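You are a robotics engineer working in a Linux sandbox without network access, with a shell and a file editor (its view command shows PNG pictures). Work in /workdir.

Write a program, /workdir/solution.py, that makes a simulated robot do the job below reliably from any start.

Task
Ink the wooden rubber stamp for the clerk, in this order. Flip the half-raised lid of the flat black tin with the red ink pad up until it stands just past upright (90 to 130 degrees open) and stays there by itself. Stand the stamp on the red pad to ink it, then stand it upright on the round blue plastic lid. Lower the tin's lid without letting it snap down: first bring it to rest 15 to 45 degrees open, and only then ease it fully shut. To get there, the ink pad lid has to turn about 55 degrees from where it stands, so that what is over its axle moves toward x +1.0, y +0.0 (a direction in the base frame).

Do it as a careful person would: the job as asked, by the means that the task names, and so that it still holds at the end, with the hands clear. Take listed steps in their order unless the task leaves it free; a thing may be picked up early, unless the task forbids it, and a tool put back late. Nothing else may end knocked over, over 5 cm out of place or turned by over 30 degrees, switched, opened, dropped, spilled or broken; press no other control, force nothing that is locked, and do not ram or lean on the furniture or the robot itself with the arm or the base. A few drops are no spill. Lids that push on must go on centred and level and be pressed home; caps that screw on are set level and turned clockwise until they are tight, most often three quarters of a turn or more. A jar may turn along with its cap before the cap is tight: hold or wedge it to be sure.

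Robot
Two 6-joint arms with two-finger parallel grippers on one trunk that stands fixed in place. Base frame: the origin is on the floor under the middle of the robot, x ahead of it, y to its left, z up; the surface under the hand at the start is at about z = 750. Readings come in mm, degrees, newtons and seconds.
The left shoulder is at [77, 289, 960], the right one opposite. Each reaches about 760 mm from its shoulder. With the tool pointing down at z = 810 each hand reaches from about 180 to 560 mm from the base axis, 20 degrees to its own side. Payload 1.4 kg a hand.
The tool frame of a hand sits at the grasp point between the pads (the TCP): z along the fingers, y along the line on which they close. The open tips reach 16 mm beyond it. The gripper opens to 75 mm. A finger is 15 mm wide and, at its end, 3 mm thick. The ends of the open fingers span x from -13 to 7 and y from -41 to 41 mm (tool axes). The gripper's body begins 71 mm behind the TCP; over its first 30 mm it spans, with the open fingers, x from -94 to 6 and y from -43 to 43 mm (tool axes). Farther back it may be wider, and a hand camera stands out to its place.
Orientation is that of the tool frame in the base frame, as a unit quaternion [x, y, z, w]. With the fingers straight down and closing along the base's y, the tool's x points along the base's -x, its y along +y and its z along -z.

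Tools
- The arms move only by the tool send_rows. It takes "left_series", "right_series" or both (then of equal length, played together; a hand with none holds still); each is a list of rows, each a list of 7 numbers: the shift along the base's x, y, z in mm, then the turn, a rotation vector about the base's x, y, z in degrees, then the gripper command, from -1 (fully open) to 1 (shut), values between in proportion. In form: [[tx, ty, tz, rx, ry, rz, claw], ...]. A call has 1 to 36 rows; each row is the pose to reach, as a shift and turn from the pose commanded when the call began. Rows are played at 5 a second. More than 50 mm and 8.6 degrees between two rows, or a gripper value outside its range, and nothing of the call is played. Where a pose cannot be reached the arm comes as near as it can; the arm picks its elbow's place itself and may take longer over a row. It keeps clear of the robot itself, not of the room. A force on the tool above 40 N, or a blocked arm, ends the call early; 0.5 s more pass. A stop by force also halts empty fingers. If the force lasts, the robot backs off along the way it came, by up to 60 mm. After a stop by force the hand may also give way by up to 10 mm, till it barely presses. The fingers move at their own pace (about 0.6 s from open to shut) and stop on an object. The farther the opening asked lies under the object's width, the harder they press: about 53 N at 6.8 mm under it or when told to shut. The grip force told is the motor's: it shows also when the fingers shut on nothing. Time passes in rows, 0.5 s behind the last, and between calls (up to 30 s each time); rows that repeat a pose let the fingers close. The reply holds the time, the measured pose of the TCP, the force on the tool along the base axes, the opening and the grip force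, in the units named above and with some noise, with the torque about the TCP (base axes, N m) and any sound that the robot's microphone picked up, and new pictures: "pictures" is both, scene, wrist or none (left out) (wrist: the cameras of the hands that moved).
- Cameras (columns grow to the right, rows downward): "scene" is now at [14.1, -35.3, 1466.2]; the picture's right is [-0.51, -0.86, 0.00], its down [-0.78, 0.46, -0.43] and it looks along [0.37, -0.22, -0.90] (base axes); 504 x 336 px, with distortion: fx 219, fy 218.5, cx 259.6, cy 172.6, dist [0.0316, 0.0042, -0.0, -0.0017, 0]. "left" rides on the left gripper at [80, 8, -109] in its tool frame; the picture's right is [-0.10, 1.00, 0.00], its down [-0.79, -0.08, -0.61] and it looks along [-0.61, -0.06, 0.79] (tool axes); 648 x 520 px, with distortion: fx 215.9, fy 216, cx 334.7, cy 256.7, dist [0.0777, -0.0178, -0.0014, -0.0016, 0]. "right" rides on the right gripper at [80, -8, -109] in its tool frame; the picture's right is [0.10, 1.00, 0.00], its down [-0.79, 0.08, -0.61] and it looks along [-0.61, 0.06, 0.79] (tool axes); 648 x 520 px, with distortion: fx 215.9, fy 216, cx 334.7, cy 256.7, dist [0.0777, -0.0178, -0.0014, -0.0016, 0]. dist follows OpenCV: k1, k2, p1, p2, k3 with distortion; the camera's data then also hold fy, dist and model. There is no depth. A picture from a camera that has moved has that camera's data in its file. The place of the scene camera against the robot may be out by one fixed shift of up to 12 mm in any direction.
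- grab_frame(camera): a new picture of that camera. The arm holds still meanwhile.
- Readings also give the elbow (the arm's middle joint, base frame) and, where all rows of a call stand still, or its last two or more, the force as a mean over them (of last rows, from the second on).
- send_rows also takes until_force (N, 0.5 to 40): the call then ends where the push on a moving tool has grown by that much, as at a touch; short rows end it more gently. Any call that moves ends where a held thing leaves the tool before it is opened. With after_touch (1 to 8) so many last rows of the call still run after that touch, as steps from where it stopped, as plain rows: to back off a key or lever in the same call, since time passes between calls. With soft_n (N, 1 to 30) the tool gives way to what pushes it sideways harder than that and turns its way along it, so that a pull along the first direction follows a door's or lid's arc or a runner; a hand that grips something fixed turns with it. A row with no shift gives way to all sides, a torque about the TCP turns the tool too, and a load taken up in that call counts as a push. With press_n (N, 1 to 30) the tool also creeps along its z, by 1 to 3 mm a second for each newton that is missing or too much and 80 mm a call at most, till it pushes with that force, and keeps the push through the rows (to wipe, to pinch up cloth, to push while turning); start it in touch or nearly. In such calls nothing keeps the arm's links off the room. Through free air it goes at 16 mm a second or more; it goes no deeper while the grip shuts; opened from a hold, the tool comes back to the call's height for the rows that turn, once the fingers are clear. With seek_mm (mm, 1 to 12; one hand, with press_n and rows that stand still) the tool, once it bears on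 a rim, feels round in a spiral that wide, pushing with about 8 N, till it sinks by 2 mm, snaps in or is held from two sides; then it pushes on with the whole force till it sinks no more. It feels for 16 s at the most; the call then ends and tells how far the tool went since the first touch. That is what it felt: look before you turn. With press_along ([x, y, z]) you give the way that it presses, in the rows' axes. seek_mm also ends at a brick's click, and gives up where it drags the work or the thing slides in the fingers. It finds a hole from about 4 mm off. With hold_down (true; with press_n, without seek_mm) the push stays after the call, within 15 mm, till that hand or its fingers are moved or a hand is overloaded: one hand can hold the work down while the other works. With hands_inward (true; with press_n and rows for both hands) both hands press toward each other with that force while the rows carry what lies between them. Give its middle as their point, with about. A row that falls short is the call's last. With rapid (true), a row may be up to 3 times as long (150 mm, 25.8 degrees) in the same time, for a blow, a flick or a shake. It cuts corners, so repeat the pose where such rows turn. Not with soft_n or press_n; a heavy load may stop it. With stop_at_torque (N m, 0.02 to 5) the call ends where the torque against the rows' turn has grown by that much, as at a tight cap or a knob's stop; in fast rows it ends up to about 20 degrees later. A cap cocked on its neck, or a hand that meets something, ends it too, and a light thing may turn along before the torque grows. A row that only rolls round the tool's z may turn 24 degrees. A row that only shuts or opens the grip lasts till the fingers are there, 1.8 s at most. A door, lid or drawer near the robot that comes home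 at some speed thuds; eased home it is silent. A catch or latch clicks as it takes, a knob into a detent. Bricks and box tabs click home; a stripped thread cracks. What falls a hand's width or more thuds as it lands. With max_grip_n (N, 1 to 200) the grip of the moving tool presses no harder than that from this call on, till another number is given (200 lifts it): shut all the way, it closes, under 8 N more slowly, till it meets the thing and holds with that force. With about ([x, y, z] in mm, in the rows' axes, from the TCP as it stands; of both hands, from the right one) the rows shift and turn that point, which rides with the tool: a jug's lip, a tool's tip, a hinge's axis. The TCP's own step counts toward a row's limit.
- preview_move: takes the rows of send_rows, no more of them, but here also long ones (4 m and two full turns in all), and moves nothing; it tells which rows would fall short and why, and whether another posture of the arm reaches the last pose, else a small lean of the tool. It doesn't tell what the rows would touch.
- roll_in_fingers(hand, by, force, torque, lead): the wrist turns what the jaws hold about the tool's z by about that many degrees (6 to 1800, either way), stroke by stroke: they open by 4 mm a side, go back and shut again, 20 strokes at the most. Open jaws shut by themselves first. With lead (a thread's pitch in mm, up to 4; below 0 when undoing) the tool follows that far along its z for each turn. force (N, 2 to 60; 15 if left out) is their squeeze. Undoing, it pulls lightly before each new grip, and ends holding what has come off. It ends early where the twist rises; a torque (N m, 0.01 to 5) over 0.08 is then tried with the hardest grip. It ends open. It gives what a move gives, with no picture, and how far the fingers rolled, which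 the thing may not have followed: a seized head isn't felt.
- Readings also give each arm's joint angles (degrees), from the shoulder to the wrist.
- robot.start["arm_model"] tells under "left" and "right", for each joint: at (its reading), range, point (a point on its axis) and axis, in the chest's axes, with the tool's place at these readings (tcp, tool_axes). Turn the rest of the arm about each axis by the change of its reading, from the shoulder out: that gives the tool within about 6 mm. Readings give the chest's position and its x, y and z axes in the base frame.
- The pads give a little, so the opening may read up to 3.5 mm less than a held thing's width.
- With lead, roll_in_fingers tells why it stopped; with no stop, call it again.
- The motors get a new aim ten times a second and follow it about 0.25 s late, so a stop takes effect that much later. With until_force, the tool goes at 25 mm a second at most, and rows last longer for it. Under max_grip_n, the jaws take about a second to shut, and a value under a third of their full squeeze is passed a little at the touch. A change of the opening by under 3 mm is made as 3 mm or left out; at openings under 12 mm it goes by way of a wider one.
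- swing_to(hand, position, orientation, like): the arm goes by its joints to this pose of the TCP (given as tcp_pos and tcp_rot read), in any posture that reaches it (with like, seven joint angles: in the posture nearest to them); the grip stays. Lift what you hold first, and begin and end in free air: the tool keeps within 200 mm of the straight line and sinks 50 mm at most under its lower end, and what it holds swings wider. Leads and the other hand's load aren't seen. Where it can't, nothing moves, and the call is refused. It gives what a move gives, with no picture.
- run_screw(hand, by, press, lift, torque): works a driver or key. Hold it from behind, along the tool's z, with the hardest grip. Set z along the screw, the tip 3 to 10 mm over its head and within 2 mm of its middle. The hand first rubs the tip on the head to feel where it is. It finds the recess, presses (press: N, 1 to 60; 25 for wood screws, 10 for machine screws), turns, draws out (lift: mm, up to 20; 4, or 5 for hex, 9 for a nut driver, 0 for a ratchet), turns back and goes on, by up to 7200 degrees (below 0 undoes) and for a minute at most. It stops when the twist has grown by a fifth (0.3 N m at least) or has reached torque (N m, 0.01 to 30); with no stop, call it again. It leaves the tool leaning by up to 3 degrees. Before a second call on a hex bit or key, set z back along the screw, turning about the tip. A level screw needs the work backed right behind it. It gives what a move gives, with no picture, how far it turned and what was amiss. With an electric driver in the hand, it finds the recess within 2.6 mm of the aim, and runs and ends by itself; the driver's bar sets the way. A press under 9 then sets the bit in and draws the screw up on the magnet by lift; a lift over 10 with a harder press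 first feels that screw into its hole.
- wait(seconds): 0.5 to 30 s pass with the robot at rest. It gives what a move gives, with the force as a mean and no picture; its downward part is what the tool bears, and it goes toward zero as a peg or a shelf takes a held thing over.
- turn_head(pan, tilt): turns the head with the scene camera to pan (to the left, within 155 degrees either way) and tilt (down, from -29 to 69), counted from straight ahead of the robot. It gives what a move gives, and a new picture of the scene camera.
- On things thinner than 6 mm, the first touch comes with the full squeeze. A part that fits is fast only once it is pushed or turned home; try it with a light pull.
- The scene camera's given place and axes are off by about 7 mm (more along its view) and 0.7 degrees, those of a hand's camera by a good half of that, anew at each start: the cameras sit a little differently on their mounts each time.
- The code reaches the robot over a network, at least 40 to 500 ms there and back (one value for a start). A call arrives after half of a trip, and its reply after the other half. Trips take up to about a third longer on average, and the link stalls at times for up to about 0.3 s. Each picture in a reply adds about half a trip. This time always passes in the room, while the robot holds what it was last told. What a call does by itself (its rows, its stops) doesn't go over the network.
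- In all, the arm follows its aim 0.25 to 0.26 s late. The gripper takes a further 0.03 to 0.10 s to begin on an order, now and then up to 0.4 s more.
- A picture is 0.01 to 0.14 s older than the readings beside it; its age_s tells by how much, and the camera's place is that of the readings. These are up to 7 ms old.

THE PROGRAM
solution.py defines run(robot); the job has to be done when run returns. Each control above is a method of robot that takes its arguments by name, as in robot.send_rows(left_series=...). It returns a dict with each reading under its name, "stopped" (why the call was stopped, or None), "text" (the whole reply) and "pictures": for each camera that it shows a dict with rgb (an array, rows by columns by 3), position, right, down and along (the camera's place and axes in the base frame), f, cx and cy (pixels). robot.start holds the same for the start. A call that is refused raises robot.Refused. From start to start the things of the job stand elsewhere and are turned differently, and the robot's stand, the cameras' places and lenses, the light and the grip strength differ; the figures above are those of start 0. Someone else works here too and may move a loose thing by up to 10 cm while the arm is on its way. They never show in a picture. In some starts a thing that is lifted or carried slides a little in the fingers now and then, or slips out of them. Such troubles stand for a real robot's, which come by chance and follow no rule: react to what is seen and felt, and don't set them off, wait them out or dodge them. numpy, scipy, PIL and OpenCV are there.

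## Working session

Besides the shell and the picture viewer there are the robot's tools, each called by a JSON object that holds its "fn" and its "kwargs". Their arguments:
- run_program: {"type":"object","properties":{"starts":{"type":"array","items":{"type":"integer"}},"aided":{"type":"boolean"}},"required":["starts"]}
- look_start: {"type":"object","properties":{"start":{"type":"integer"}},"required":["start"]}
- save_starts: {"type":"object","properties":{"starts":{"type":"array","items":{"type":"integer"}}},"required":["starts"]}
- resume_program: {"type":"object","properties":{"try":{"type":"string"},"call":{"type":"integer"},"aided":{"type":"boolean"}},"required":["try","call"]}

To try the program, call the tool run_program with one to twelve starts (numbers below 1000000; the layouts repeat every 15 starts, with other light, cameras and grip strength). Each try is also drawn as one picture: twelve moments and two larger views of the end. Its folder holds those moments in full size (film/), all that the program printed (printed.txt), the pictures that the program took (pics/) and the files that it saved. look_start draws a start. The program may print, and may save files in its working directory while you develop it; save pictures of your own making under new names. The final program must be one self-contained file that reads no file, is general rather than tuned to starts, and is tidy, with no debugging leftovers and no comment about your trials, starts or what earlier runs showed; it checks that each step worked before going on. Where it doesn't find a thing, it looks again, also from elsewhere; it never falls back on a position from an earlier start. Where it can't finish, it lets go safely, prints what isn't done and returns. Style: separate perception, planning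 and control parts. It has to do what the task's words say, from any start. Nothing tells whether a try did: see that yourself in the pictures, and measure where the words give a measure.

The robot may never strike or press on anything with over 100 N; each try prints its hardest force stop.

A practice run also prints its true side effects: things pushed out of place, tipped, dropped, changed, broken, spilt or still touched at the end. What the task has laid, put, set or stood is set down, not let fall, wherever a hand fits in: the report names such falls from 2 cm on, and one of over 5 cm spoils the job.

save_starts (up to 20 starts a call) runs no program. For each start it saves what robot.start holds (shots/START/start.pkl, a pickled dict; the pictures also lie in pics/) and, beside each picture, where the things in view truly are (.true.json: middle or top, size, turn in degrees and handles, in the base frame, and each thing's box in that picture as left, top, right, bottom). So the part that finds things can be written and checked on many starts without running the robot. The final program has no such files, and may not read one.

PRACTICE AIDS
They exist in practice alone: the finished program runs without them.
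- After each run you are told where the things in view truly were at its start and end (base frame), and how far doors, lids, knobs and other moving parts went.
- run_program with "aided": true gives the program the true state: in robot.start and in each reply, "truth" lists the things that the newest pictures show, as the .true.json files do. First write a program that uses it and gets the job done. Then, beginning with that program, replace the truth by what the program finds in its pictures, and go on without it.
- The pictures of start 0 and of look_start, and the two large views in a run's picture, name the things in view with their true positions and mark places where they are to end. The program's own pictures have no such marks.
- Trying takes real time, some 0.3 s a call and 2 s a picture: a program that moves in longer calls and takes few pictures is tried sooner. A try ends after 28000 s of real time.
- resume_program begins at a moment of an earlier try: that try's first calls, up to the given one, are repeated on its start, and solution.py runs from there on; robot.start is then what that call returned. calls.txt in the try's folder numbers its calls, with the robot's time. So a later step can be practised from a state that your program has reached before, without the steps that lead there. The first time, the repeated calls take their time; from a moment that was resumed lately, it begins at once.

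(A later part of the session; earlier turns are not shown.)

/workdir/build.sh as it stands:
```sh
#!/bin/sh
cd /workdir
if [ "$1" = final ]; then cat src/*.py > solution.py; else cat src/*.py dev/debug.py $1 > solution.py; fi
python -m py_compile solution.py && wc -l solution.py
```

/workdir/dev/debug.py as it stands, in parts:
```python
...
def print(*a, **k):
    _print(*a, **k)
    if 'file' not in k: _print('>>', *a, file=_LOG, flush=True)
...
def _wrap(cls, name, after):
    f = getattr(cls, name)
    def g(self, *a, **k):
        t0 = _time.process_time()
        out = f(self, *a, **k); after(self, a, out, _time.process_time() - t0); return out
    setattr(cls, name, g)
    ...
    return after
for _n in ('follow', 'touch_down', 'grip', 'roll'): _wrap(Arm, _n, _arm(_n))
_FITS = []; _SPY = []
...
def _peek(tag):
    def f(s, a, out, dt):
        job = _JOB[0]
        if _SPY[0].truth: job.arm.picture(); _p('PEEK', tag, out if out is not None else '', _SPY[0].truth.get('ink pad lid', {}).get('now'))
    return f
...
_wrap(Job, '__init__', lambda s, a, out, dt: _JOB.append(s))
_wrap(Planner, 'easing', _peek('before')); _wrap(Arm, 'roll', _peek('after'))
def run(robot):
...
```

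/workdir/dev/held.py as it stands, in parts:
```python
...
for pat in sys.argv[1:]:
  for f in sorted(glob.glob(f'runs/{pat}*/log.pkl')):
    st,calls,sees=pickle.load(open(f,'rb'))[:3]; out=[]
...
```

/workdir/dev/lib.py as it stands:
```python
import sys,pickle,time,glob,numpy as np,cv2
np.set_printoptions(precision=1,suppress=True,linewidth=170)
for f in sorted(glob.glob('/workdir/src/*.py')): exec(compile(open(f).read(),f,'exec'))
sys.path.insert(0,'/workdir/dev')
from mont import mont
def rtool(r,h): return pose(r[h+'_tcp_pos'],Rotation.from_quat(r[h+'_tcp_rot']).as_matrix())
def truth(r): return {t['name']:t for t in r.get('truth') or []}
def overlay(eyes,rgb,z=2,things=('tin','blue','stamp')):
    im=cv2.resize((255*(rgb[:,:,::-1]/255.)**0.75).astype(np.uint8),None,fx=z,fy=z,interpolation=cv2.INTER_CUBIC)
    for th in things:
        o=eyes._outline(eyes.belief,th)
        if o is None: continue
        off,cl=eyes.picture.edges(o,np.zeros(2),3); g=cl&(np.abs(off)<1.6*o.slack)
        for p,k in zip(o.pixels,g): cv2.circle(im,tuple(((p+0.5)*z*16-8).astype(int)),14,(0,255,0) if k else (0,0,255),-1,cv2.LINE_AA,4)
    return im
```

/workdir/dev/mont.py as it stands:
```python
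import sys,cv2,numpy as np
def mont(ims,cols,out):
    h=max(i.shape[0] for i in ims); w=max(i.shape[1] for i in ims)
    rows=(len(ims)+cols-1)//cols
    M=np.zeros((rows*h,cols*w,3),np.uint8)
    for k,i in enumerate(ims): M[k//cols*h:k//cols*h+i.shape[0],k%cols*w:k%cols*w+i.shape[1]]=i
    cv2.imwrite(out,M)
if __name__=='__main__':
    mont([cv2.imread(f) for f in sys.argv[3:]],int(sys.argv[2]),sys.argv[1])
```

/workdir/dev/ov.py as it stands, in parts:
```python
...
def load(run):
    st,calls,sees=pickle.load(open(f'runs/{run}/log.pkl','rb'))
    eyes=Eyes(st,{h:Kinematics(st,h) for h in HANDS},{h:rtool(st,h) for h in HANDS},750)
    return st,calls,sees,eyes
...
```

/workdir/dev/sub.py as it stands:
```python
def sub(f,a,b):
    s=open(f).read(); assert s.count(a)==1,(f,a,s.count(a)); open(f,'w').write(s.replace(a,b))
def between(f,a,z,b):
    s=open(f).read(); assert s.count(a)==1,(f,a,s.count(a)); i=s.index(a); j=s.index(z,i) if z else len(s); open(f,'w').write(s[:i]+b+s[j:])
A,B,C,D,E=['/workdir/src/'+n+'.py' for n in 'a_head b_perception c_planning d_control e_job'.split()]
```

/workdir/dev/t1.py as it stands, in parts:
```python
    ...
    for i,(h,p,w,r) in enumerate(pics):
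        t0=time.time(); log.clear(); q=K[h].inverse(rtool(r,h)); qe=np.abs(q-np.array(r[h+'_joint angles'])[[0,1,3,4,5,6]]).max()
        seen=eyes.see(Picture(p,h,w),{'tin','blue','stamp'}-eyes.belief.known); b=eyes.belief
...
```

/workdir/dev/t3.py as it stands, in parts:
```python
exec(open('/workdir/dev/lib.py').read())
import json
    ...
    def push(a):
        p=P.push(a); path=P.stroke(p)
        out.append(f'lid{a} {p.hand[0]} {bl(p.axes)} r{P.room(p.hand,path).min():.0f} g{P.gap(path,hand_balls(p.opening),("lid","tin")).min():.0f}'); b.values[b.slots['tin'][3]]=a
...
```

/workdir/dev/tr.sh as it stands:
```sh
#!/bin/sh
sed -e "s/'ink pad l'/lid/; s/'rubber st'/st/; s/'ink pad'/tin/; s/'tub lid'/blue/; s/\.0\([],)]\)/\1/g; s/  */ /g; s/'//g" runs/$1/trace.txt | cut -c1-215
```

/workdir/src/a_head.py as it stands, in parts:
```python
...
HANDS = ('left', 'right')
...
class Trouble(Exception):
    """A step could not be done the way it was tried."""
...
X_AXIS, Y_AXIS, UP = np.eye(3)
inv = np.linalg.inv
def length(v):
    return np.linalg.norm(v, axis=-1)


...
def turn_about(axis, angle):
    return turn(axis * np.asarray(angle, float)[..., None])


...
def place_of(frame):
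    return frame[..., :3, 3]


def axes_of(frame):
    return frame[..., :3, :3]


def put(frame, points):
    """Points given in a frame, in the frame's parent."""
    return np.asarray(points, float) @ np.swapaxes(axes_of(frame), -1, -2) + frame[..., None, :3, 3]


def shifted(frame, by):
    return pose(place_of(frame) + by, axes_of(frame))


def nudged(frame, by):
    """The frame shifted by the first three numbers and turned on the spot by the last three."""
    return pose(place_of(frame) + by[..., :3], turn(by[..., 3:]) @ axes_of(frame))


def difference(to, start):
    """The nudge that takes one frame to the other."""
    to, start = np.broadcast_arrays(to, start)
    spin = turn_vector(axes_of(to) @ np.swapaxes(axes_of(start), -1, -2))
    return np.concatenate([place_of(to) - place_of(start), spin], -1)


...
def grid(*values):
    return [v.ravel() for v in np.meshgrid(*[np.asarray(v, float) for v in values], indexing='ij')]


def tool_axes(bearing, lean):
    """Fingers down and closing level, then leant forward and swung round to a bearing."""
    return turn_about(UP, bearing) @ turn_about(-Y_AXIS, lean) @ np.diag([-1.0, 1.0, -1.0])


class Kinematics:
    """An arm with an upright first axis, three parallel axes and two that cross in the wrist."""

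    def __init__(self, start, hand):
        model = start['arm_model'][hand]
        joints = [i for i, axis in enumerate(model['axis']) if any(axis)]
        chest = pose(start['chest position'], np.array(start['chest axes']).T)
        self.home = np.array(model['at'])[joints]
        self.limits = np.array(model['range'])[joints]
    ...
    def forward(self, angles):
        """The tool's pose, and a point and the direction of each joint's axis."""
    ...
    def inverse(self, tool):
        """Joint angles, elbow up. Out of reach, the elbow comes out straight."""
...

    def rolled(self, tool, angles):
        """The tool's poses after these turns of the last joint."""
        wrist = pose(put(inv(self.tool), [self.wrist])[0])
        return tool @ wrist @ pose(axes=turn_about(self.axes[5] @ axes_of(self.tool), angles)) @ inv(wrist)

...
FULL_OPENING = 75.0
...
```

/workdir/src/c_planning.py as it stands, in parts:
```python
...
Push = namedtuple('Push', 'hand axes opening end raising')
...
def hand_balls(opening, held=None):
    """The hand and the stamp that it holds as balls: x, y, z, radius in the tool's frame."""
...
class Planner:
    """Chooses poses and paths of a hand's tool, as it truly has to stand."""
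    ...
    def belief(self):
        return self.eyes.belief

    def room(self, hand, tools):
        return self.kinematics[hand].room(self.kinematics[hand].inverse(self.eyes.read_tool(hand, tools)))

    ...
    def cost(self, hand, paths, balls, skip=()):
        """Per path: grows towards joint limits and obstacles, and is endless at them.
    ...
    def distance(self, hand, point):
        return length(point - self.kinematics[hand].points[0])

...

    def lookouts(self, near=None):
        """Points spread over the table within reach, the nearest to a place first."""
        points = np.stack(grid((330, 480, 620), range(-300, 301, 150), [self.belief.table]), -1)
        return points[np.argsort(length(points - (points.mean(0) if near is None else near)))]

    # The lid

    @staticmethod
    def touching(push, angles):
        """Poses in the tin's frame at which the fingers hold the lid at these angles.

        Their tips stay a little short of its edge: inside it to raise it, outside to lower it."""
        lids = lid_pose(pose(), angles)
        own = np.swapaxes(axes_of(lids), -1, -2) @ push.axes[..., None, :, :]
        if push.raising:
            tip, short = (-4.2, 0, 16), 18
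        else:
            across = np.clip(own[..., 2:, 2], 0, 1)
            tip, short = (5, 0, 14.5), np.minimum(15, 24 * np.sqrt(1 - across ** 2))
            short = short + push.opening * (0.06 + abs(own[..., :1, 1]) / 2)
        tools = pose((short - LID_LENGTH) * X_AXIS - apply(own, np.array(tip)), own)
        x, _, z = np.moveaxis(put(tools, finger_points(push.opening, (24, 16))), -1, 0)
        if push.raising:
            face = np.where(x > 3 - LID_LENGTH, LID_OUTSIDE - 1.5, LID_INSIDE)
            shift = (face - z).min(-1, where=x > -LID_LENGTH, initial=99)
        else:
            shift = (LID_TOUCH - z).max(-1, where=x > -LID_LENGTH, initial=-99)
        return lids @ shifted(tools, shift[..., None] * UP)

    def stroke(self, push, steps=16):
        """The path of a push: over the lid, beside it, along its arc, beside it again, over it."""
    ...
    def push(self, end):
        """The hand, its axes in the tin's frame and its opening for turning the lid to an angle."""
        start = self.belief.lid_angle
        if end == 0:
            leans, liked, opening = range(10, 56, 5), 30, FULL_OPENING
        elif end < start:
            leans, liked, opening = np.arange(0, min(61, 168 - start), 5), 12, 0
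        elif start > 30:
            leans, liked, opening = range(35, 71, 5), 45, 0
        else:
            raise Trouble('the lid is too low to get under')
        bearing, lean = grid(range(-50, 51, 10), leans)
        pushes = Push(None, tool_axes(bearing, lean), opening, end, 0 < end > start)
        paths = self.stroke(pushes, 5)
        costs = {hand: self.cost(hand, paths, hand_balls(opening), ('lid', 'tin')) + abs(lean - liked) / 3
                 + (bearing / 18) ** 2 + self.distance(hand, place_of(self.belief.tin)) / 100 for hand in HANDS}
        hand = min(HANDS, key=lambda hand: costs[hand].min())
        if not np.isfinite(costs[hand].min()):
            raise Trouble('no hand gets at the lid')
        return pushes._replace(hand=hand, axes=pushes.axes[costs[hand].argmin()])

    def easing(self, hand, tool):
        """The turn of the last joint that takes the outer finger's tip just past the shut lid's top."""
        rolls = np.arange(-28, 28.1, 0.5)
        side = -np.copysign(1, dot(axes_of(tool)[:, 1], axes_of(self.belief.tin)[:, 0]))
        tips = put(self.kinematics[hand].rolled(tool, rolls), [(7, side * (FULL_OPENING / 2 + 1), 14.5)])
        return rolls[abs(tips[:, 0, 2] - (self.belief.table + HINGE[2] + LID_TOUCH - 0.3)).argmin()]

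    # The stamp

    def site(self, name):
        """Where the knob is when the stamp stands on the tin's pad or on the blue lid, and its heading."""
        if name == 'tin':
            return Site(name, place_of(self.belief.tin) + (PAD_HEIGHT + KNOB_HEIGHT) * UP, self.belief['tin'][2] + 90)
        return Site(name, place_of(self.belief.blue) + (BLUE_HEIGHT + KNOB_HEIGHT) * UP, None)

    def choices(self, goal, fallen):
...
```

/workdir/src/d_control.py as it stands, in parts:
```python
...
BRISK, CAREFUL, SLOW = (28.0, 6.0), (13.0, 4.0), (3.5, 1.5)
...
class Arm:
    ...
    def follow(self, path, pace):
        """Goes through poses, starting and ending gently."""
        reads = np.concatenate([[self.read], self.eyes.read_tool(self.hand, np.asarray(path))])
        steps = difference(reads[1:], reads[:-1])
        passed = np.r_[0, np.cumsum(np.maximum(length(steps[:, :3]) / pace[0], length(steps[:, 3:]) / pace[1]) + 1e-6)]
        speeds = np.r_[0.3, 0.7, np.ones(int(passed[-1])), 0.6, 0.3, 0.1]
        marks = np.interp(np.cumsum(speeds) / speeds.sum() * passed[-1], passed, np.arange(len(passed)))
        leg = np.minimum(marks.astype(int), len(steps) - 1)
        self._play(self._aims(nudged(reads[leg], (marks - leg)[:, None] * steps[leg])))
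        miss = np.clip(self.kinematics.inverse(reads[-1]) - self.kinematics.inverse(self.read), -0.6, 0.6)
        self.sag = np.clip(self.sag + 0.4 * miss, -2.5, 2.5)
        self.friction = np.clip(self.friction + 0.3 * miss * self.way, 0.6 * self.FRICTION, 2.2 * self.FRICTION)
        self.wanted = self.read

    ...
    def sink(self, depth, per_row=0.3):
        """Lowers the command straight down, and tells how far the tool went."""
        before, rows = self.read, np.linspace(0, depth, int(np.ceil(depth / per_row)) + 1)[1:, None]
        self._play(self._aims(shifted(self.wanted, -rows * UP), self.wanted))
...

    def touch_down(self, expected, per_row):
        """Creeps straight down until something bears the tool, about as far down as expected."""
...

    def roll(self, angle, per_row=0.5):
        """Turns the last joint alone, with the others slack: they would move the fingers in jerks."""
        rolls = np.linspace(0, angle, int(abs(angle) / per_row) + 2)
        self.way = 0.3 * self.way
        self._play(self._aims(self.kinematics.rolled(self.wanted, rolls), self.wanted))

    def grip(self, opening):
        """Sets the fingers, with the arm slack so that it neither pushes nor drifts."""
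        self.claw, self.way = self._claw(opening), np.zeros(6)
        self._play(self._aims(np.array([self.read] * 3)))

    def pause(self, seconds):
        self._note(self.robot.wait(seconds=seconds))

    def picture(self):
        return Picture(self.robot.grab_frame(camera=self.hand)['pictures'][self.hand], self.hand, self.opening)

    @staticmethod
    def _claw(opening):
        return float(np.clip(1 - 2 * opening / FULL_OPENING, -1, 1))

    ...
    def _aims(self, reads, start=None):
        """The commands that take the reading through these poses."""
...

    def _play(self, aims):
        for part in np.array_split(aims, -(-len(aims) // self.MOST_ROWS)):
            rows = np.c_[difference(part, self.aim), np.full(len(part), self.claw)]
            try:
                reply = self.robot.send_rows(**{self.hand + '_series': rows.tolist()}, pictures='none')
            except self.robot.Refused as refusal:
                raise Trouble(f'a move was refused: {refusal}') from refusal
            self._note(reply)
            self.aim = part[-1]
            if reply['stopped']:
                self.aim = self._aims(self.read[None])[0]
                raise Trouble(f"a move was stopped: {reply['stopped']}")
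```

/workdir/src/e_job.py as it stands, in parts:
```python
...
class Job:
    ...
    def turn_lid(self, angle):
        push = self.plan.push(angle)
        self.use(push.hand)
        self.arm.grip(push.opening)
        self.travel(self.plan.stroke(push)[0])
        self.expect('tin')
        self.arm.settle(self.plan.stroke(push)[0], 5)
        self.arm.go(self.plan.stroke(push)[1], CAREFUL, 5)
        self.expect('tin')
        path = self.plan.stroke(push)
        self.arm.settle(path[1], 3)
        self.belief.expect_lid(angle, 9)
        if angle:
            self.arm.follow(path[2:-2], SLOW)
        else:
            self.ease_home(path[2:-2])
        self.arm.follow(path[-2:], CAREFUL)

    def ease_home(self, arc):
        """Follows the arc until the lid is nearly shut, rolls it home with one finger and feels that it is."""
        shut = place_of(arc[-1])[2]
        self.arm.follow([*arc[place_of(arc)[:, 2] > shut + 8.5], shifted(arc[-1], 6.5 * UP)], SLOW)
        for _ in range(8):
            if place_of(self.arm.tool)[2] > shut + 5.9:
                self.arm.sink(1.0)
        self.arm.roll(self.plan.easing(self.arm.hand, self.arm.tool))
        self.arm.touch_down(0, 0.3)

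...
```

```bash
cd /workdir && grep -e '!!' -e 'PEEK before' runs/01[78]*/trace.txt | sed 's/runs.0//; s/_start/:/; s/.trace.txt//; s/PEEK before//' | tr '\n' ';'; echo; dev/tr.sh 018_start29 | sed -n '/INJECTED/,$p' | grep -e SEE -e TRUE -e '>>' -e GRASP -e DELIV -e PUSH | cut -c1-200 | head -34; echo; dev/tr.sh 018_start7 | sed -n '/INJECTED/,/DELIV/p' | grep -e SEE -e TRUE -e '>>' -e GRASP | cut -c1-215
```

```text
17:0: -20.5 3.5;17:1: -17.0 3.2;17:20: -26.0 4.8;18:24: 26.0 4.4;18:25: -23.0 4.9;18:25:   !! 111 send_rows ['heard: thud'];18:27: -17.5 2.7;18:28: -16.5 3.0;18:29: -15.5 3.8;18:29:   !! 119 send_rows ['heard: thud'];18:7: -19.5 3.7;
>> Trouble: INJECTED topple on the way to blue at 0.59
[65] SEE left 2.5s [blue, stamp, tin] [0.99/136/1, 0.07/10/1X, 0.12/22/3X, 0.89/131/1, 0.98/121/0] tab 749.2 tin [523.5 149.8 -0.3 101.8] +-4.0 blue [442.5 -62.3] stamp None [443.8 35.4 763.4] yaw -10
 TRUE {lid: 104.9, st: ([462, 29, 764], -108, 88), tin: ([520, 150, 757], -90, 0), blue: ([439, -62, 755], -91, 0)}
GRASP 2.4s left b-20 l45 56
[68] SEE left 0.2s [blue, stamp, tin] [0.99/374/3, 0.95/127/0, 0.86/78/0] tab 749.2 tin [523.5 149.8 -0.1 104.3] +-1.0 blue [441.5 -61.9] stamp None [443.1 35.8 763.7] yaw -108 tilt 87.7 
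 TRUE {lid: 104.9, st: ([462, 29, 764], -108, 88), tin: ([520, 150, 757], -90, 0), blue: ([439, -62, 755], -91, 0)}
[70] SEE left 0.3s [blue, stamp, tin] [0.92/310/3, 0.89/122/3, 0.69/56/2] tab 749.3 tin [523.5 149.9 -0.1 104. ] +-0.6 blue [441.4 -62. ] stamp None [442.6 36. 764.3] yaw 72 tilt 87.5 
 TRUE {lid: 104.9, st: ([462, 29, 764], -108, 88), tin: ([520, 150, 757], -90, 0), blue: ([439, -62, 755], -91, 0)}
[76] SEE left 0.2s [blue, stamp, tin] [0.94/377/1, 0.97/150/1, 0.77/43/0] tab 749.3 tin [523.6 149.9 0. 103.8] +-0.7 blue [441.4 -62. ] stamp left [443.4 35.7 797.1] yaw 72 tilt 88.4 [0.2 0.1 5.5]
 TRUE {lid: 104.9, st: ([464, 28, 797], -108, 89), tin: ([520, 150, 757], -90, 0), blue: ([439, -62, 755], -91, 0)}
DELIVERY 0.4s (blue, 56, b72 l43)
[79] SEE left 0.1s [blue, stamp] [-, 0.99/95/6, 0.98/55/1] tab 749.1 tin [523.5 149.9 0.1 103.7] +-0.7 blue [441.6 -62.3] stamp left [443.3 -58.8 845.8] yaw -17 tilt 0.3 [1.6 0.2 3.2]
 TRUE {lid: 104.9, st: ([441, -59, 820], -18, 1), tin: ([520, 150, 757], -90, 0), blue: ([439, -62, 755], -91, 0)}
[82] SEE left 0.1s [blue, stamp] [-, 0.99/101/0, 1.00/55/0] tab 749.1 tin [523.5 149.9 0.1 103.7] +-0.7 blue [441.7 -62.3] stamp left [442.6 -62.1 829.1] yaw -18 tilt 0.3 [1.9 0.3 2.7]
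 TRUE {lid: 104.9, st: ([440, -63, 802], -18, 1), tin: ([520, 150, 757], -90, 0), blue: ([439, -62, 755], -91, 0)}
[93] SEE left 0.1s [blue, stamp] [-, 0.99/92/7, 0.99/68/0] tab 749.1 tin [523.3 149.4 0. 103.7] +-0.7 blue [441.2 -62.6] stamp None [443.1 -68.1 823.2] yaw 163 tilt 0.2 
 TRUE {lid: 104.9, st: ([440, -68, 800], -18, 0), tin: ([520, 150, 757], -90, 0), blue: ([439, -62, 755], -91, 0)}
PUSH 0.1s (31,) left b0 l35
[96] SEE left 1.3s [] [0.41/140/51X, -, -, -] tab 749.1 tin [523.3 149.4 0. 103.7] +-0.7 blue [441.2 -62.6] stamp None [443.1 -68.1 823.2] yaw 163 tilt 0.2 
 TRUE {lid: 104.9, st: ([440, -68, 800], -18, 0), tin: ([520, 150, 757], -90, 0), blue: ([439, -62, 755], -91, 0)}
>> Trouble: the tin is not to be seen where it was
[98] SEE left 0.9s [tin] [0.95/188/6, -, -, -, -] tab 749.1 tin [523.2 149.6 0.2 104.8] +-0.4 blue [441.3 -62.6] stamp None [443.1 -68.1 823.2] yaw 163 tilt 0.2 
 TRUE {lid: 104.9, st: ([440, -68, 800], -18, 0), tin: ([520, 150, 757], -90, 0), blue: ([439, -62, 755], -91, 0)}
PUSH 0.0s (31,) left b0 l35
[101] SEE left 0.9s [tin] [0.95/278/0, -, -, -, -] tab 749.1 tin [523.2 149.6 0.1 105.7] +-0.3 blue [441.2 -62.6] stamp None [443.1 -68.1 823.2] yaw 163 tilt 0.2 
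 TRUE {lid: 104.9, st: ([440, -68, 800], -18, 0), tin: ([520, 150, 757], -90, 0), blue: ([439, -62, 755], -91, 0)}
[103] SEE left 1.3s [tin] [0.94/468/5, -, -, -, -] tab 749.2 tin [523.2 149.6 0.2 104.9] +-0.3 blue [441.3 -62.5] stamp None [443.2 -68.1 823.2] yaw 163 tilt 0.3 
 TRUE {lid: 104.9, st: ([440, -68, 800], -18, 0), tin: ([520, 150, 757], -90, 0), blue: ([439, -62, 755], -91, 0)}
[110] SEE left 0.3s [blue, tin] [1.00/328/0, 0.95/60/2, -, -] tab 749.2 tin [522.6 149.7 0.1 29.6] +-0.2 blue [441.4 -62.5] stamp None [443.2 -68.1 823.2] yaw 163 tilt 0.3 
 TRUE {lid: 29.6, st: ([440, -68, 800], -18, 0), tin: ([520, 150, 757], -90, 0), blue: ([439, -62, 755], -91, 0)}
PUSH 0.1s (0,) left b0 l30
[113] SEE left 0.2s [blue, tin] [0.98/306/0, 0.94/67/0, -, -] tab 749.2 tin [522.5 149.7 0.1 29.6] +-0.2 blue [441.5 -62.5] stamp None [443.3 -68.1 823.3] yaw 163 tilt 0.3 
 TRUE {lid: 29.6, st: ([440, -68, 800], -18, 0), tin: ([520, 150, 757], -90, 0), blue: ([439, -62, 755], -91, 0)}
[115] SEE left 0.2s [blue, tin] [0.92/318/1, 0.90/47/0, -, -] tab 749.2 tin [522.5 149.8 0.1 29.5] +-0.2 blue [441.5 -62.4] stamp None [443.3 -68.1 823.3] yaw 163 tilt 0.3 

>> Trouble: INJECTED drop on the way to blue at 0.58
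[62] SEE right 1.2s [blue, stamp, tin] [0.96/151/1, 1.00/117/5, 0.28/32/1X, 0.80/65/1] tab 750.7 tin [473.8 49.7 -0.8 106.8] +-1.2 blue [ 400.4 -148.9] stamp None [516.3 -72.5 762.7] yaw 101 tilt 89.4 
 TRUE {lid: 104.8, st: ([491, -76, 764], 101, 88), tin: ([471, 50, 757], -90, 0), blue: ([401, -148, 755], -90, 0)}
GRASP 10.9s right b-20 l10 56
[65] SEE right 0.3s [blue, stamp, tin] [0.85/468/5, 0.77/127/7, 0.90/108/2] tab 750.6 tin [473.6 49.5 -0.8 105.7] +-0.3 blue [ 400.3 -149. ] stamp None [516.3 -73.2 763.4] yaw 100 tilt 88.9 
 TRUE {lid: 104.8, st: ([491, -76, 764], 101, 88), tin: ([471, 50, 757], -90, 0), blue: ([401, -148, 755], -90, 0)}
[67] SEE right 0.4s [stamp, tin] [0.86/308/2, 0.52/81/2X, 0.79/122/1] tab 750.6 tin [473.6 49.5 -0.9 104.6] +-0.6 blue [ 400.4 -148.9] stamp None [516.3 -73.1 763.5] yaw 100 tilt 88.7 
 TRUE {lid: 104.8, st: ([491, -76, 764], 101, 88), tin: ([471, 50, 757], -90, 0), blue: ([401, -148, 755], -90, 0)}
[73] SEE right 0.3s [blue, stamp, tin] [0.86/356/12, 0.66/112/10, 0.81/106/0] tab 750.6 tin [473.6 49.8 -1. 104.9] +-0.7 blue [ 400.7 -149.1] stamp right [514.3 -74.8 794.3] yaw 99 tilt 88.8 [-2.1 -0.3 7.6]
 TRUE {lid: 104.8, st: ([489, -77, 793], 100, 88), tin: ([471, 50, 757], -90, 0), blue: ([401, -148, 755], -90, 0)}
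```

```bash
cd /workdir && python dev/ov.py 1 all 0 018_start29:93,96,98 018_start7:65,67,73; dev/tr.sh 018_start29 | grep -v TRUE | sed -n '/^.93/,/^.10[0-1]/p' | cut -c1-140;  dev/tr.sh 018_start7 | grep -v TRUE | grep -B3 -A3 'not to be' | cut -c1-200; for s in 25 29; do dev/tr.sh 018_start$s | grep -B2 -A4 '!!' | cut -c1-140; done
```

```text
[93] SEE left 0.1s [blue, stamp] [-, 0.99/92/7, 0.99/68/0] tab 749.1 tin [523.3 149.4 0. 103.7] +-0.7 blue [441.2 -62.6] stamp None [443.1 -
PUSH 0.1s (31,) left b0 l35
[94] 187s left grip [450.4 -39.6 893.7] b71 l45 fr [84 28 33] sag [-17 -7 16] Fz -1.3 w 0.0
[95] 192s left follow [614.3 149.1 877.9] b-0 l36 miss [ 1.5 0.4 -13.9] fr [66 18 19] sag [ 6 -31 34] Fz -0.8 w 0.0
[96] SEE left 1.3s [] [0.41/140/51X, -, -, -] tab 749.1 tin [523.3 149.4 0. 103.7] +-0.7 blue [441.2 -62.6] stamp None [443.1 -68.1 823.2] y
>> Trouble: the tin is not to be seen where it was
[97] 195s left follow [615.8 149.4 885.5] b-0 l36 miss [-0.7 -0.4 -1.3] fr [71 18 18] sag [ 0 -9 19] Fz -1.4 w 0.0
[98] SEE left 0.9s [tin] [0.95/188/6, -, -, -, -] tab 749.1 tin [523.2 149.6 0.2 104.8] +-0.4 blue [441.3 -62.6] stamp None [443.1 -68.1 823
PUSH 0.0s (31,) left b0 l35
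[99] 198s left grip [613.9 147.1 885.1] b-0 l36 fr [71 18 18] sag [ 0 -9 19] Fz 0.4 w 0.0
[100] 199s left follow [618.7 148.5 862.1] b-0 l35 miss [-1.9 1.3 0.7] fr [53 18 36] sag [-23 14 -4] Fz 0.1 w 0.0
[90] SEE right 0.3s [blue, stamp, tin] [0.88/328/0, 0.93/181/11, 0.80/74/3] tab 750.5 tin [473.1 49.4 -1.1 102. ] +-0.8 blue [ 400.4 -148.8] stamp None [479.8 -89.7 765.2] yaw -111 tilt 88.6 
[91] 189s right follow [480.6 -87.2 775. ] b-20 l45 miss [-2.8 -1.8 -3.7] fr [71 42 40] sag [-26 9 -9] Fz 1.6 w 56.2
[92] SEE right 0.7s [blue, tin] [1.00/271/10, 0.90/217/6, 0.60/49/1X, -] tab 750.5 tin [473.2 49.4 -1. 102.1] +-0.4 blue [ 400.3 -148.7] stamp None [479.8 -89.7 765.3] yaw -111 tilt 88.5 
>> Trouble: the stamp is not to be seen where it was
[93] 193s right follow [478. -86.3 884.1] b-19 l45 miss [2.2 1.3 1.4] fr [62 60 48] sag [-14 -14 0] Fz -4.4 w 56.2
[94] SEE right 0.3s [blue, stamp, tin] [0.97/202/1, 1.00/93/3, 0.86/125/1] tab 750.6 tin [473.2 49.3 -0.9 103.9] +-1.1 blue [ 400.4 -148.7] stamp None [479.9 -89.6 765.5] yaw -110 tilt 88.5 
GRASP 2.0s left b-20 l45 56
[107] 200s left follow [401.5 97. 793.9] b-0 l30 miss [0.5 1.4 0.2] fr [58 59 56] sag [-21 5 -13] Fz 2.4 w 75.0
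PEEK before -23.0 4.9
 !! 111 send_rows [heard: thud]
[111] 212s left roll [406.7 111.1 795.4] b-20 l30 fr [58 59 56] sag [-21 5 -13] Fz 0.6 w 75.0
PEEK after -0.0
[114] 217s left touch_down [407.1 111.5 794.7] b-21 l30 fr [58 59 56] sag [-21 5 -13] Fz 4.9 w 74.9
[115] 220s left follow [404.2 99.4 847.1] b0 l30 miss [-2.3 -1. -1.4] fr [58 50 53] sag [-21 16 -17] Fz -1.6 w 75.0
[116] 230s left follow [502.9 149.8 793.4] b0 l30 miss [0.1 0. 0.3] fr [81 42 42] sag [-16 -10 32] Fz 0.8 w 74.5
PEEK before -15.5 3.8
 !! 119 send_rows [heard: thud]
[119] 239s left roll [503.4 161.9 792.9] b-13 l30 fr [81 42 42] sag [-16 -10 32] Fz 0.6 w 74.5
PEEK after 0.1
[122] 244s left touch_down [504.3 161.4 792.7] b-13 l30 fr [81 42 42] sag [-16 -10 32] Fz 3.4 w 74.2
[123] 246s left follow [502.3 149.9 844.7] b0 l29 miss [ 0.8 -0.2 0.5] fr [90 25 24] sag [-28 11 8] Fz -1.9 w 74.5
```

View /workdir/view/m.png

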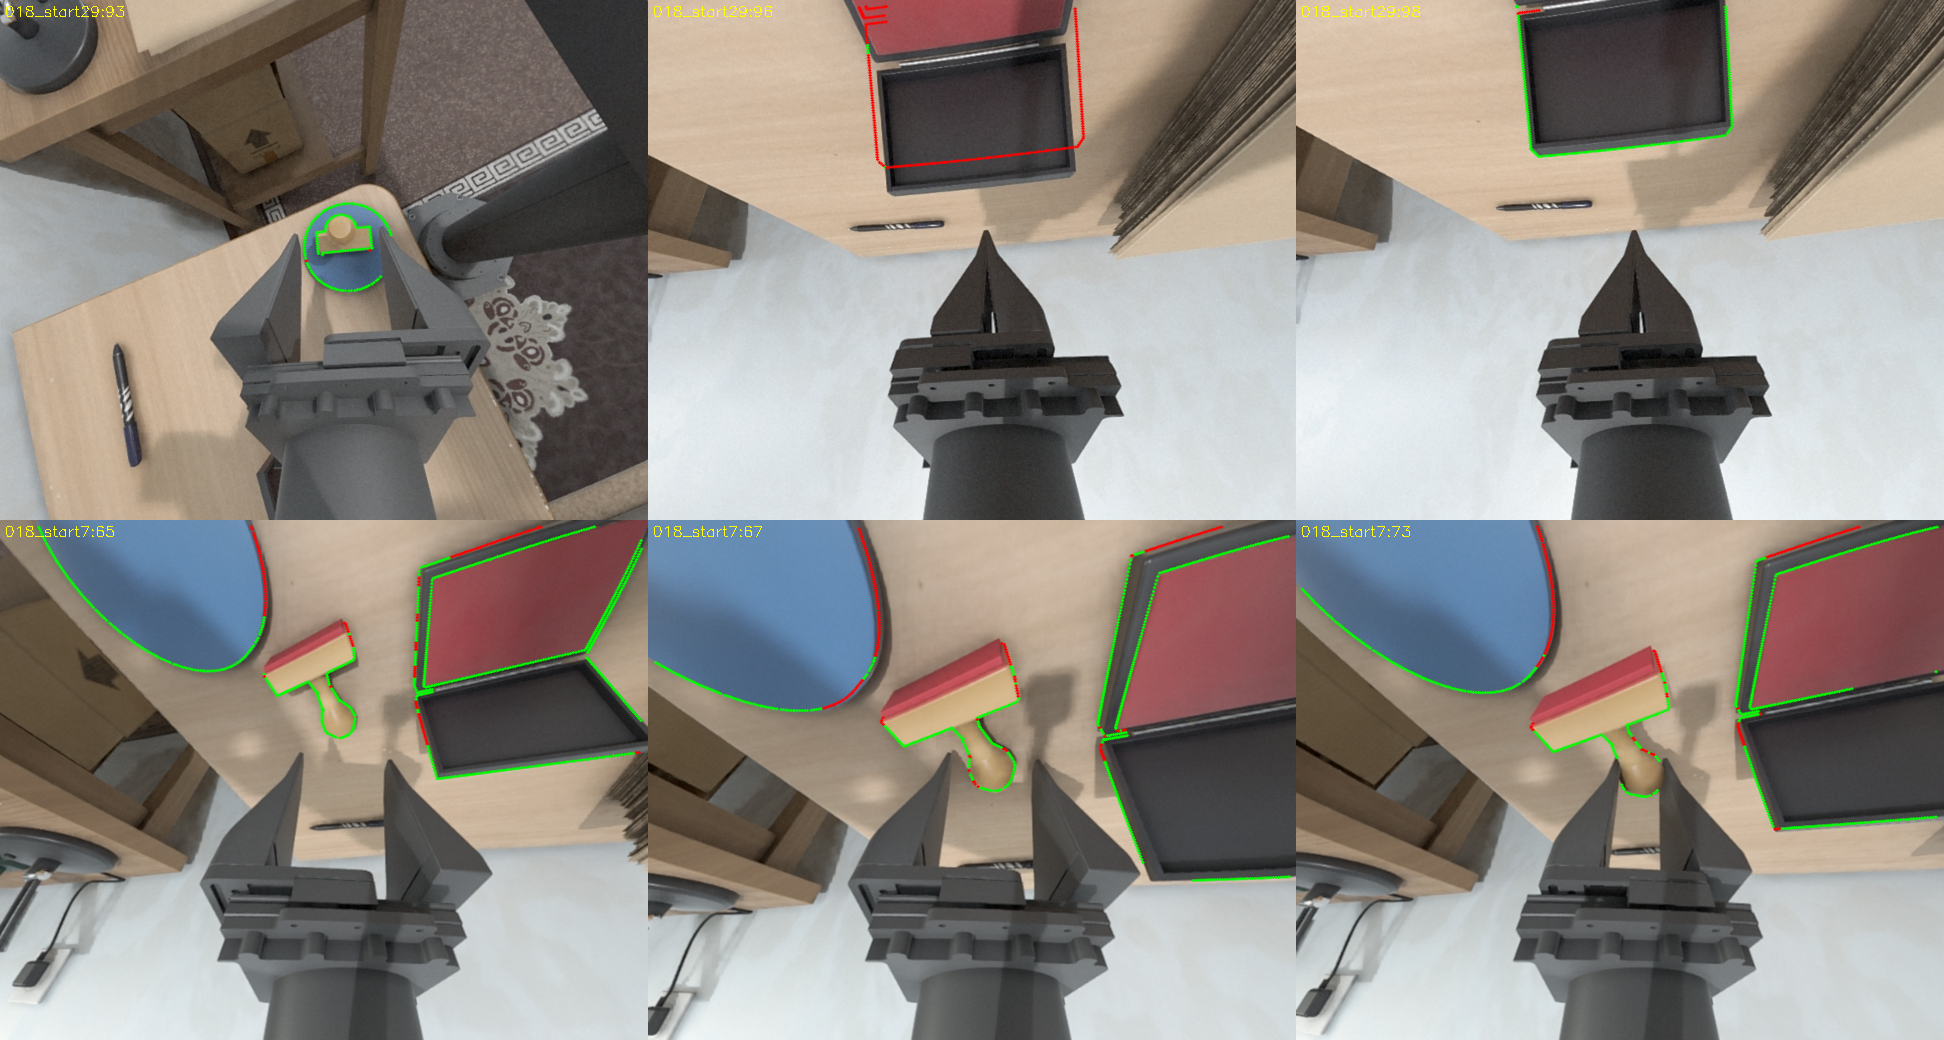

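```bash
cd /workdir && cat > dev/rolls.py <<'EOF'
exec(open('/workdir/dev/lib.py').read())
import re
np.set_printoptions(precision=2)
for pat in sys.argv[1:]:
  for f in sorted(glob.glob(f'runs/{pat}*/log.pkl')):
    st,calls,sees=pickle.load(open(f,'rb'))[:3]; tr=open(f.replace('log.pkl','trace.txt')).read()
    for m in re.finditer(r'PEEK before (\S+) (\S+)\n(?:.*\n)??\[(\d+)\] \d+s (\w+) roll',tr):
        n=int(m[3]); h=m[4]; k=n-1; out=[]
        while calls[k][0]=='send_rows': k-=1
        prev=[r for _,_,r in calls[:k] if h+'_joint angles' in r][-1]
        for name,kw,r in calls[k+1:n]:
            d=(np.array(r[h+'_joint angles'])-prev[h+'_joint angles'])[[0,1,3,4,5,6]]; prev=r
            out.append(f"{np.round(d,1).tolist()}{' THUD' if 'thud' in r['text'] else ''}")
        print(f.split('/')[1],m[1],m[2],*out)
EOF
python dev/rolls.py 015 016 017 018 | sed 's/, / /g; s/-0\.0/0/g; s/0\.0/0/g'; python - <<'EOF'
import pickle,numpy as np
st,calls,sees=pickle.load(open('/workdir/runs/018_start29/log.pkl','rb'))
for n in (95,96,97):
    name,kw,r=calls[n-1]; print(n,name,r.get('time_s'),r.get('left_tcp_pos'),r.get('left_joint angles'),{k:(v['position'],v.get('age_s')) for k,v in r['pictures'].items()})
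print(np.round(np.array(calls[94][1]['left_series'])[-8:],1)); print(calls[95][2]['text'])
EOF
```

```text
015_start10 -26.5 2.7 [0 -0.1 0 -0.8 0 -12.8] [0.1 0 -0.2 -0.9 -0.4 -13.0]
015_start12 -14.0 0.4 [0 -0.1 -0.2 -1.4 -0.3 -13.4]
015_start13 23.0 2.6 [0 0 0.1 -0.2 0.8 10.7] [-0.2 -0.1 -0.3 0 1.4 11.3]
015_start21 -22.0 1.2 [-0.1 -0.1 -0.2 -0.7 -0.3 -10.5] [0.2 0 -0.3 -0.6 -0.2 -10.4]
015_start26 -15.5 0.7 [0.1 0 -0.3 -0.9 -0.4 -15.1]
015_start9 -20 1.9 [0 0 -0.1 -0.4 -0.1 -9.2] [0.1 0 -0.3 -0.6 -0.4 -10.2]
016_start15 -27.0 4.9 [0 0 0 -0.1 0.2 -13.1] [0.1 0 -0.1 -0.9 -0.3 -13.3]
016_start16 -24.5 4.4 [0.1 0 0.1 -0.3 0.3 -12.0] [-0.1 0 -0.3 -0.3 -0.3 -12.3]
016_start17 24.5 4.2 [-0.1 0 0 0.1 0 11.7] [0 -0.1 -0.1 0 1.6 11.8]
016_start18 11.0 1.7 [0 0 -0.1 0.1 1.1 10.6]
016_start19 -25.5 4.5 [-0.1 0 -0.1 0.2 0.1 -12.6] [0.2 0 -0.3 -0.2 -0.1 -13.2]
016_start22 25.0 5.1 [0 0.1 0.3 -0.2 0.2 12.2] [-0.1 -0.2 0 -0.1 0.9 12.2]
016_start23 -20.5 4.0 [-0.1 0 0.1 -0.2 0 -10.3] [0.1 0 -0.3 -0.2 -0.2 -9.4]
017_start0 -20.5 3.5 [0.1 0 0.3 -0.7 -0.1 -10.2] [0.1 0 -0.3 -0.7 0 -9.8]
017_start1 -17.0 3.2 [0 0 -0.1 -0.6 -0.3 -16.6]
017_start20 -26.0 4.8 [0 0 0.1 0 -0.1 -12.5] [0 0 -0.3 -0.6 -0.5 -13.4]
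018_start24 26.0 4.4 [0.1 0 0.2 -0.3 0.2 12.5] [-0.2 -0.2 0 -0.2 1.6 12.6]
018_start25 -23.0 4.9 [0 0 0 -0.2 0.1 -11.3] [0.1 0 0 -0.7 -0.3 -11.4] THUD
018_start27 -17.5 2.7 [-0.1 -0.1 0.1 -0.5 -0.1 -8.4] [0.1 0 -0.2 -0.8 -0.2 -8.9]
018_start28 -16.5 3.0 [0.1 -0.1 -0.1 -0.9 -0.2 -16.4]
018_start29 -15.5 3.8 [-0.2 0 -0.3 0.2 -0.1 -15.3] THUD
018_start7 -19.5 3.7 [0 0 0.1 0 -0.1 -9.7] [0 0 -0.2 -0.9 -0.2 -9.1]
95 send_rows 192.4 [616.5, 154.5, 872.1] [16.7, 55.0, 0.0, 51.6, 42.2, 99.5, 8.7] {}
96 grab_frame None None None {'left': (array([490.2, 169.5, 920.2]), 0.047)}
97 send_rows 195.4 [617.2, 154.9, 878.7] [16.7, 55.0, 0.0, 50.1, 43.7, 99.5, 8.7] {}
[[138.8 155.3   5.1  36.9 -61.9 -51.    1. ]
 [148.7 169.7   9.8  40.6 -63.7 -55.1   1. ]
 [158.4 184.6  15.5  44.5 -65.  -59.2   1. ]
 [164.9 195.6  19.1  47.5 -66.1 -62.1   1. ]
 [167.1 194.3  -0.   47.8 -66.8 -61.7   1. ]
 [166.3 194.1 -15.9  47.8 -66.8 -61.7   1. ]
 [165.5 194.1 -23.8  47.8 -66.8 -61.7   1. ]
 [165.3 194.1 -26.5  47.8 -66.8 -61.7   1. ]]
taken
```

```bash
cd /workdir && cat > dev/fk.py <<'EOF'
exec(open('/workdir/dev/lib.py').read())
np.set_printoptions(precision=2)
for run in sys.argv[1:]:
    st,calls,sees=pickle.load(open(f'runs/{run}/log.pkl','rb'))[:3]; h='left'; K=Kinematics(st,h)
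    R=[r for _,_,r in calls if h+'_tcp_pos' in r]
    q=np.array([r[h+'_joint angles'] for r in R])[:,[0,1,3,4,5,6]]; T=np.array([rtool(r,h) for r in R])
    d=difference(T,K.forward(q)[0]); dq=K.inverse(T)-q
    print(run,'res rms',d.std(0),'max',abs(d).max(0),'dq rms',dq.std(0), 'q6',q[:,5].min(),q[:,5].max())
    print('  axis6 in tool',K.axes[5]@axes_of(K.tool),'wrist',put(inv(K.tool),[K.wrist])[0])
    aim=rtool(st,h); rows=[]
    for i,(name,kw,r) in enumerate(calls):
        if h+'_series' in kw:
            a=nudged(aim,np.array(kw[h+'_series'])[:,:6]); aim=a[-1]
            if len(a)>14 and abs(K.inverse(a[-1])-K.inverse(a[0]))[:5].max()<3 and abs(K.inverse(a[-1])-K.inverse(a[0]))[5]>7:
                print('  roll call',i+1,'cmd first',K.inverse(a[0]),'cmd change',K.inverse(a[-1])-K.inverse(a[0]),'cmd-read end',K.inverse(a[-1])-K.inverse(rtool(r,h)), 'dq',K.inverse(rtool(r,h))-np.array(r[h+'_joint angles'])[[0,1,3,4,5,6]])
EOF
python dev/fk.py 018_start25 018_start24 018_start29
```

```text
018_start25 res rms [0.24 0.25 0.24 0.05 0.06 0.06] max [0.7  0.65 0.64 0.11 0.19 0.14] dq rms [0.05 0.05 0.08 0.08 0.05 0.08] q6 -26.1 33.5
  axis6 in tool [ 0. -0. -1.] wrist [ -44.09    0.08 -166.27]
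  roll call 110 cmd first [ 35.65  26.48 119.56   7.49 107.84  30.88] cmd change [ -0.    -0.     0.    -0.    -0.   -11.68] cmd-read end [-0.04 -0.    0.17 -0.17  0.11 -0.36] dq [-0.01 -0.02 -0.01  0.05 -0.07 -0.03]
  roll call 111 cmd first [ 35.65  26.48 119.56   7.49 107.84  18.72] cmd change [ -0.    -0.     0.    -0.    -0.   -11.26] cmd-read end [-0.1  -0.02  0.17  0.61  0.35 -0.73] dq [-0.05 -0.   -0.01 -0.02 -0.   -0.  ]
018_start24 res rms [0.26 0.25 0.31 0.06 0.08 0.05] max [0.6  0.77 0.83 0.16 0.19 0.14] dq rms [0.04 0.06 0.1  0.1  0.06 0.05] q6 -22.6 48.4
  axis6 in tool [-0. -0. -1.] wrist [ -44.05    0.06 -166.28]
  roll call 99 cmd first [ 24.15  29.77 114.64   7.34 103.21  22.94] cmd change [ 0.    0.   -0.    0.    0.   12.87] cmd-read end [-0.05 -0.18  0.12 -0.16  0.02  0.35] dq [ 0.   -0.05  0.03  0.1  -0.01 -0.05]
  roll call 100 cmd first [ 24.15  29.77 114.64   7.34 103.21  36.3 ] cmd change [-0.    0.   -0.    0.   -0.   12.75] cmd-read end [ 0.12 -0.06  0.08  0.14 -1.51  0.97] dq [ 0.03  0.03  0.06 -0.   -0.08 -0.02]
018_start29 res rms [0.26 0.28 0.28 0.05 0.06 0.06] max [0.65 0.76 0.72 0.15 0.12 0.14] dq rms [0.04 0.06 0.09 0.09 0.05 0.05] q6 -30.0 97.4
  axis6 in tool [ 0. -0. -1.] wrist [ -43.93    0.   -166.27]
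  roll call 119 cmd first [ 20.38  41.11  95.71  18.55 100.38  12.82] cmd change [  0.    -0.     0.    -0.     0.   -15.85] cmd-read end [ 0.05 -0.09  0.35 -0.45 -0.03 -0.52] dq [ 0.03  0.1  -0.14  0.2   0.11 -0.  ]
```

```bash
cd /workdir && cp -r src /tmp/src_018 && cp dev/debug.py /tmp/debug_018.py && python - <<'EOF'
exec(open('dev/sub.py').read())
between(A,'    def rolled(self','    def room(','')
sub(D,'''        miss = np.clip(self.kinematics.inverse(reads[-1])''','''        if length(place_of(reads[-1]) - place_of(self.read)) > 6:
            self.pause(0.7)
        miss = np.clip(self.kinematics.inverse(reads[-1])''')
between(D,'    def roll(self','    def pause(','''    def grip(self, opening):
        """Sets the fingers, with the arm slack so that it neither pushes nor drifts."""
        self.claw, self.way = self._claw(opening), np.zeros(6)
        self._play(self._aims(np.array([self.read] * 3)))

    def spread(self, opening):
        """Opens the fingers bit by bit while the arm is slack."""
        self.grip(self.opening)
        openings = np.repeat(np.linspace(self.opening, opening, int(abs(opening - self.opening) / 3.3) + 1), 2)
        self.claw = self._claw(opening)
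        self._play(np.array([self.aim] * len(openings)), self._claw(openings))

''')
sub(D,"return float(np.clip(1 - 2 * opening / FULL_OPENING, -1, 1))","return np.clip(1 - 2 * opening / FULL_OPENING, -1, 1)")
between(D,'    def _play(self, aims):','            try:','''    def _play(self, aims, claws=None):
        claws, calls = np.full(len(aims), self.claw) if claws is None else claws, -(-len(aims) // self.MOST_ROWS)
        for part, claw in zip(np.array_split(aims, calls), np.array_split(claws, calls)):
            rows = np.c_[difference(part, self.aim), claw]
''')
sub(C,"short = short + push.opening * (0.06 + abs(own[..., :1, 1]) / 2)","short = short + (push.end == 0) * FULL_OPENING * (0.04 + abs(own[..., :1, 1]) / 2)")
between(C,'        if end == 0:\n            leans','        hand = min(HANDS','''        opening, slant = (14, 12) if end == 0 else (0, 0)
        if end == 0:
            leans, liked = range(10, 56, 5), 25
        elif end < start:
            leans, liked = np.arange(0, min(61, 168 - start), 5), 12
        elif start > 30:
            leans, liked = range(35, 71, 5), 45
        else:
            raise Trouble('the lid is too low to get under')
        bearing, lean, side = grid(range(-50, 51, 10), leans, sorted({-slant, slant}))
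        pushes = Push(None, tool_axes(bearing, lean, side), opening, end, 0 < end > start)
        paths, balls = self.stroke(pushes, 5), hand_balls(FULL_OPENING if end == 0 else 0)
        costs = {hand: self.cost(hand, paths, balls, ('lid', 'tin')) + abs(lean - liked) / 3
                 + (bearing / 18) ** 2 + self.distance(hand, place_of(self.belief.tin)) / 100 for hand in HANDS}
''')
between(C,'    def easing(self','    # The stamp','''    @staticmethod
    def easing(push, height):
        """The opening at which the lower of the slanted fingers has gone down by a little over this height."""
        return min(push.opening + 2 * (height + 1.5) / abs(push.axes[2, 1]), FULL_OPENING)

''')
between(A,'def tool_axes(','class Kinematics','''def tool_axes(bearing, lean, slant=0.0):
    """Fingers down and closing level, then leant forward, slanted sideways and swung round to a bearing."""
    return turn_about(UP, bearing) @ turn_about(X_AXIS, slant) @ turn_about(-Y_AXIS, lean) @ np.diag([-1.0, 1.0, -1.0])


''')
sub(E,"self.ease_home(path[2:-2])","self.ease_home(push, path[2:-2])")
between(E,'    def ease_home(','    # The stamp','''    def ease_home(self, push, arc):
        """Follows the arc until the lid is nearly shut, eases it home and feels that it is.

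        The joints creep in jerks, so the last bit is done by opening the slanted fingers."""
        shut = place_of(arc[-1])[2]
        self.arm.follow([*arc[place_of(arc)[:, 2] > shut + 7.5], shifted(arc[-1], 5.5 * UP)], SLOW)
        for _ in range(8):
            if place_of(self.arm.tool)[2] > shut + 4.8:
                self.arm.sink(1.0)
        self.arm.spread(self.plan.easing(push, place_of(self.arm.tool)[2] - shut))
        self.arm.touch_down(0, 0.3)

''')
G='dev/debug.py'
sub(G,"'grip', 'roll')","'grip', 'spread')")
sub(G,"_wrap(Planner, 'easing', _peek('before')); _wrap(Arm, 'roll', _peek('after'))","""_easing = Planner.easing
def _e(push, height):
    out = _easing(push, height); _peek('before')(0, 0, f'h{height:.1f} w{out:.0f}', 0); return out
Planner.easing = staticmethod(_e); _wrap(Arm, 'spread', _peek('after'))""")
EOF
export OMP_NUM_THREADS=1; python dev/t3.py | sed 's/lid105.*lid30/lid30/' | head -5; ./build.sh
```

```text
0 [420.  50.] [ 574. -168.] -83 lid30 l b0 l15 r14 g51 | lid0 l b0 l28 r44 g22 5.5s
1 [420. 150.] [516. -66.] 51 lid30 l b0 l15 r27 g51 | lid0 l b0 l28 r47 g22 6.1s
2 [470. 150.] [644. -21.] 98 lid30 l b0 l20 r20 g50 | lid0 l b0 l28 r43 g22 5.1s
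3 [420. 100.] [460. -16.] 158 lid30 l b0 l15 r22 g51 | lid0 l b0 l28 r48 g22 5.6s
4 [520.  50.] [ 625. -200.] -24 lid30 l b-10 l40 r20 g42 | lid0 l b0 l28 r29 g22 5.0s
1653 solution.py
```

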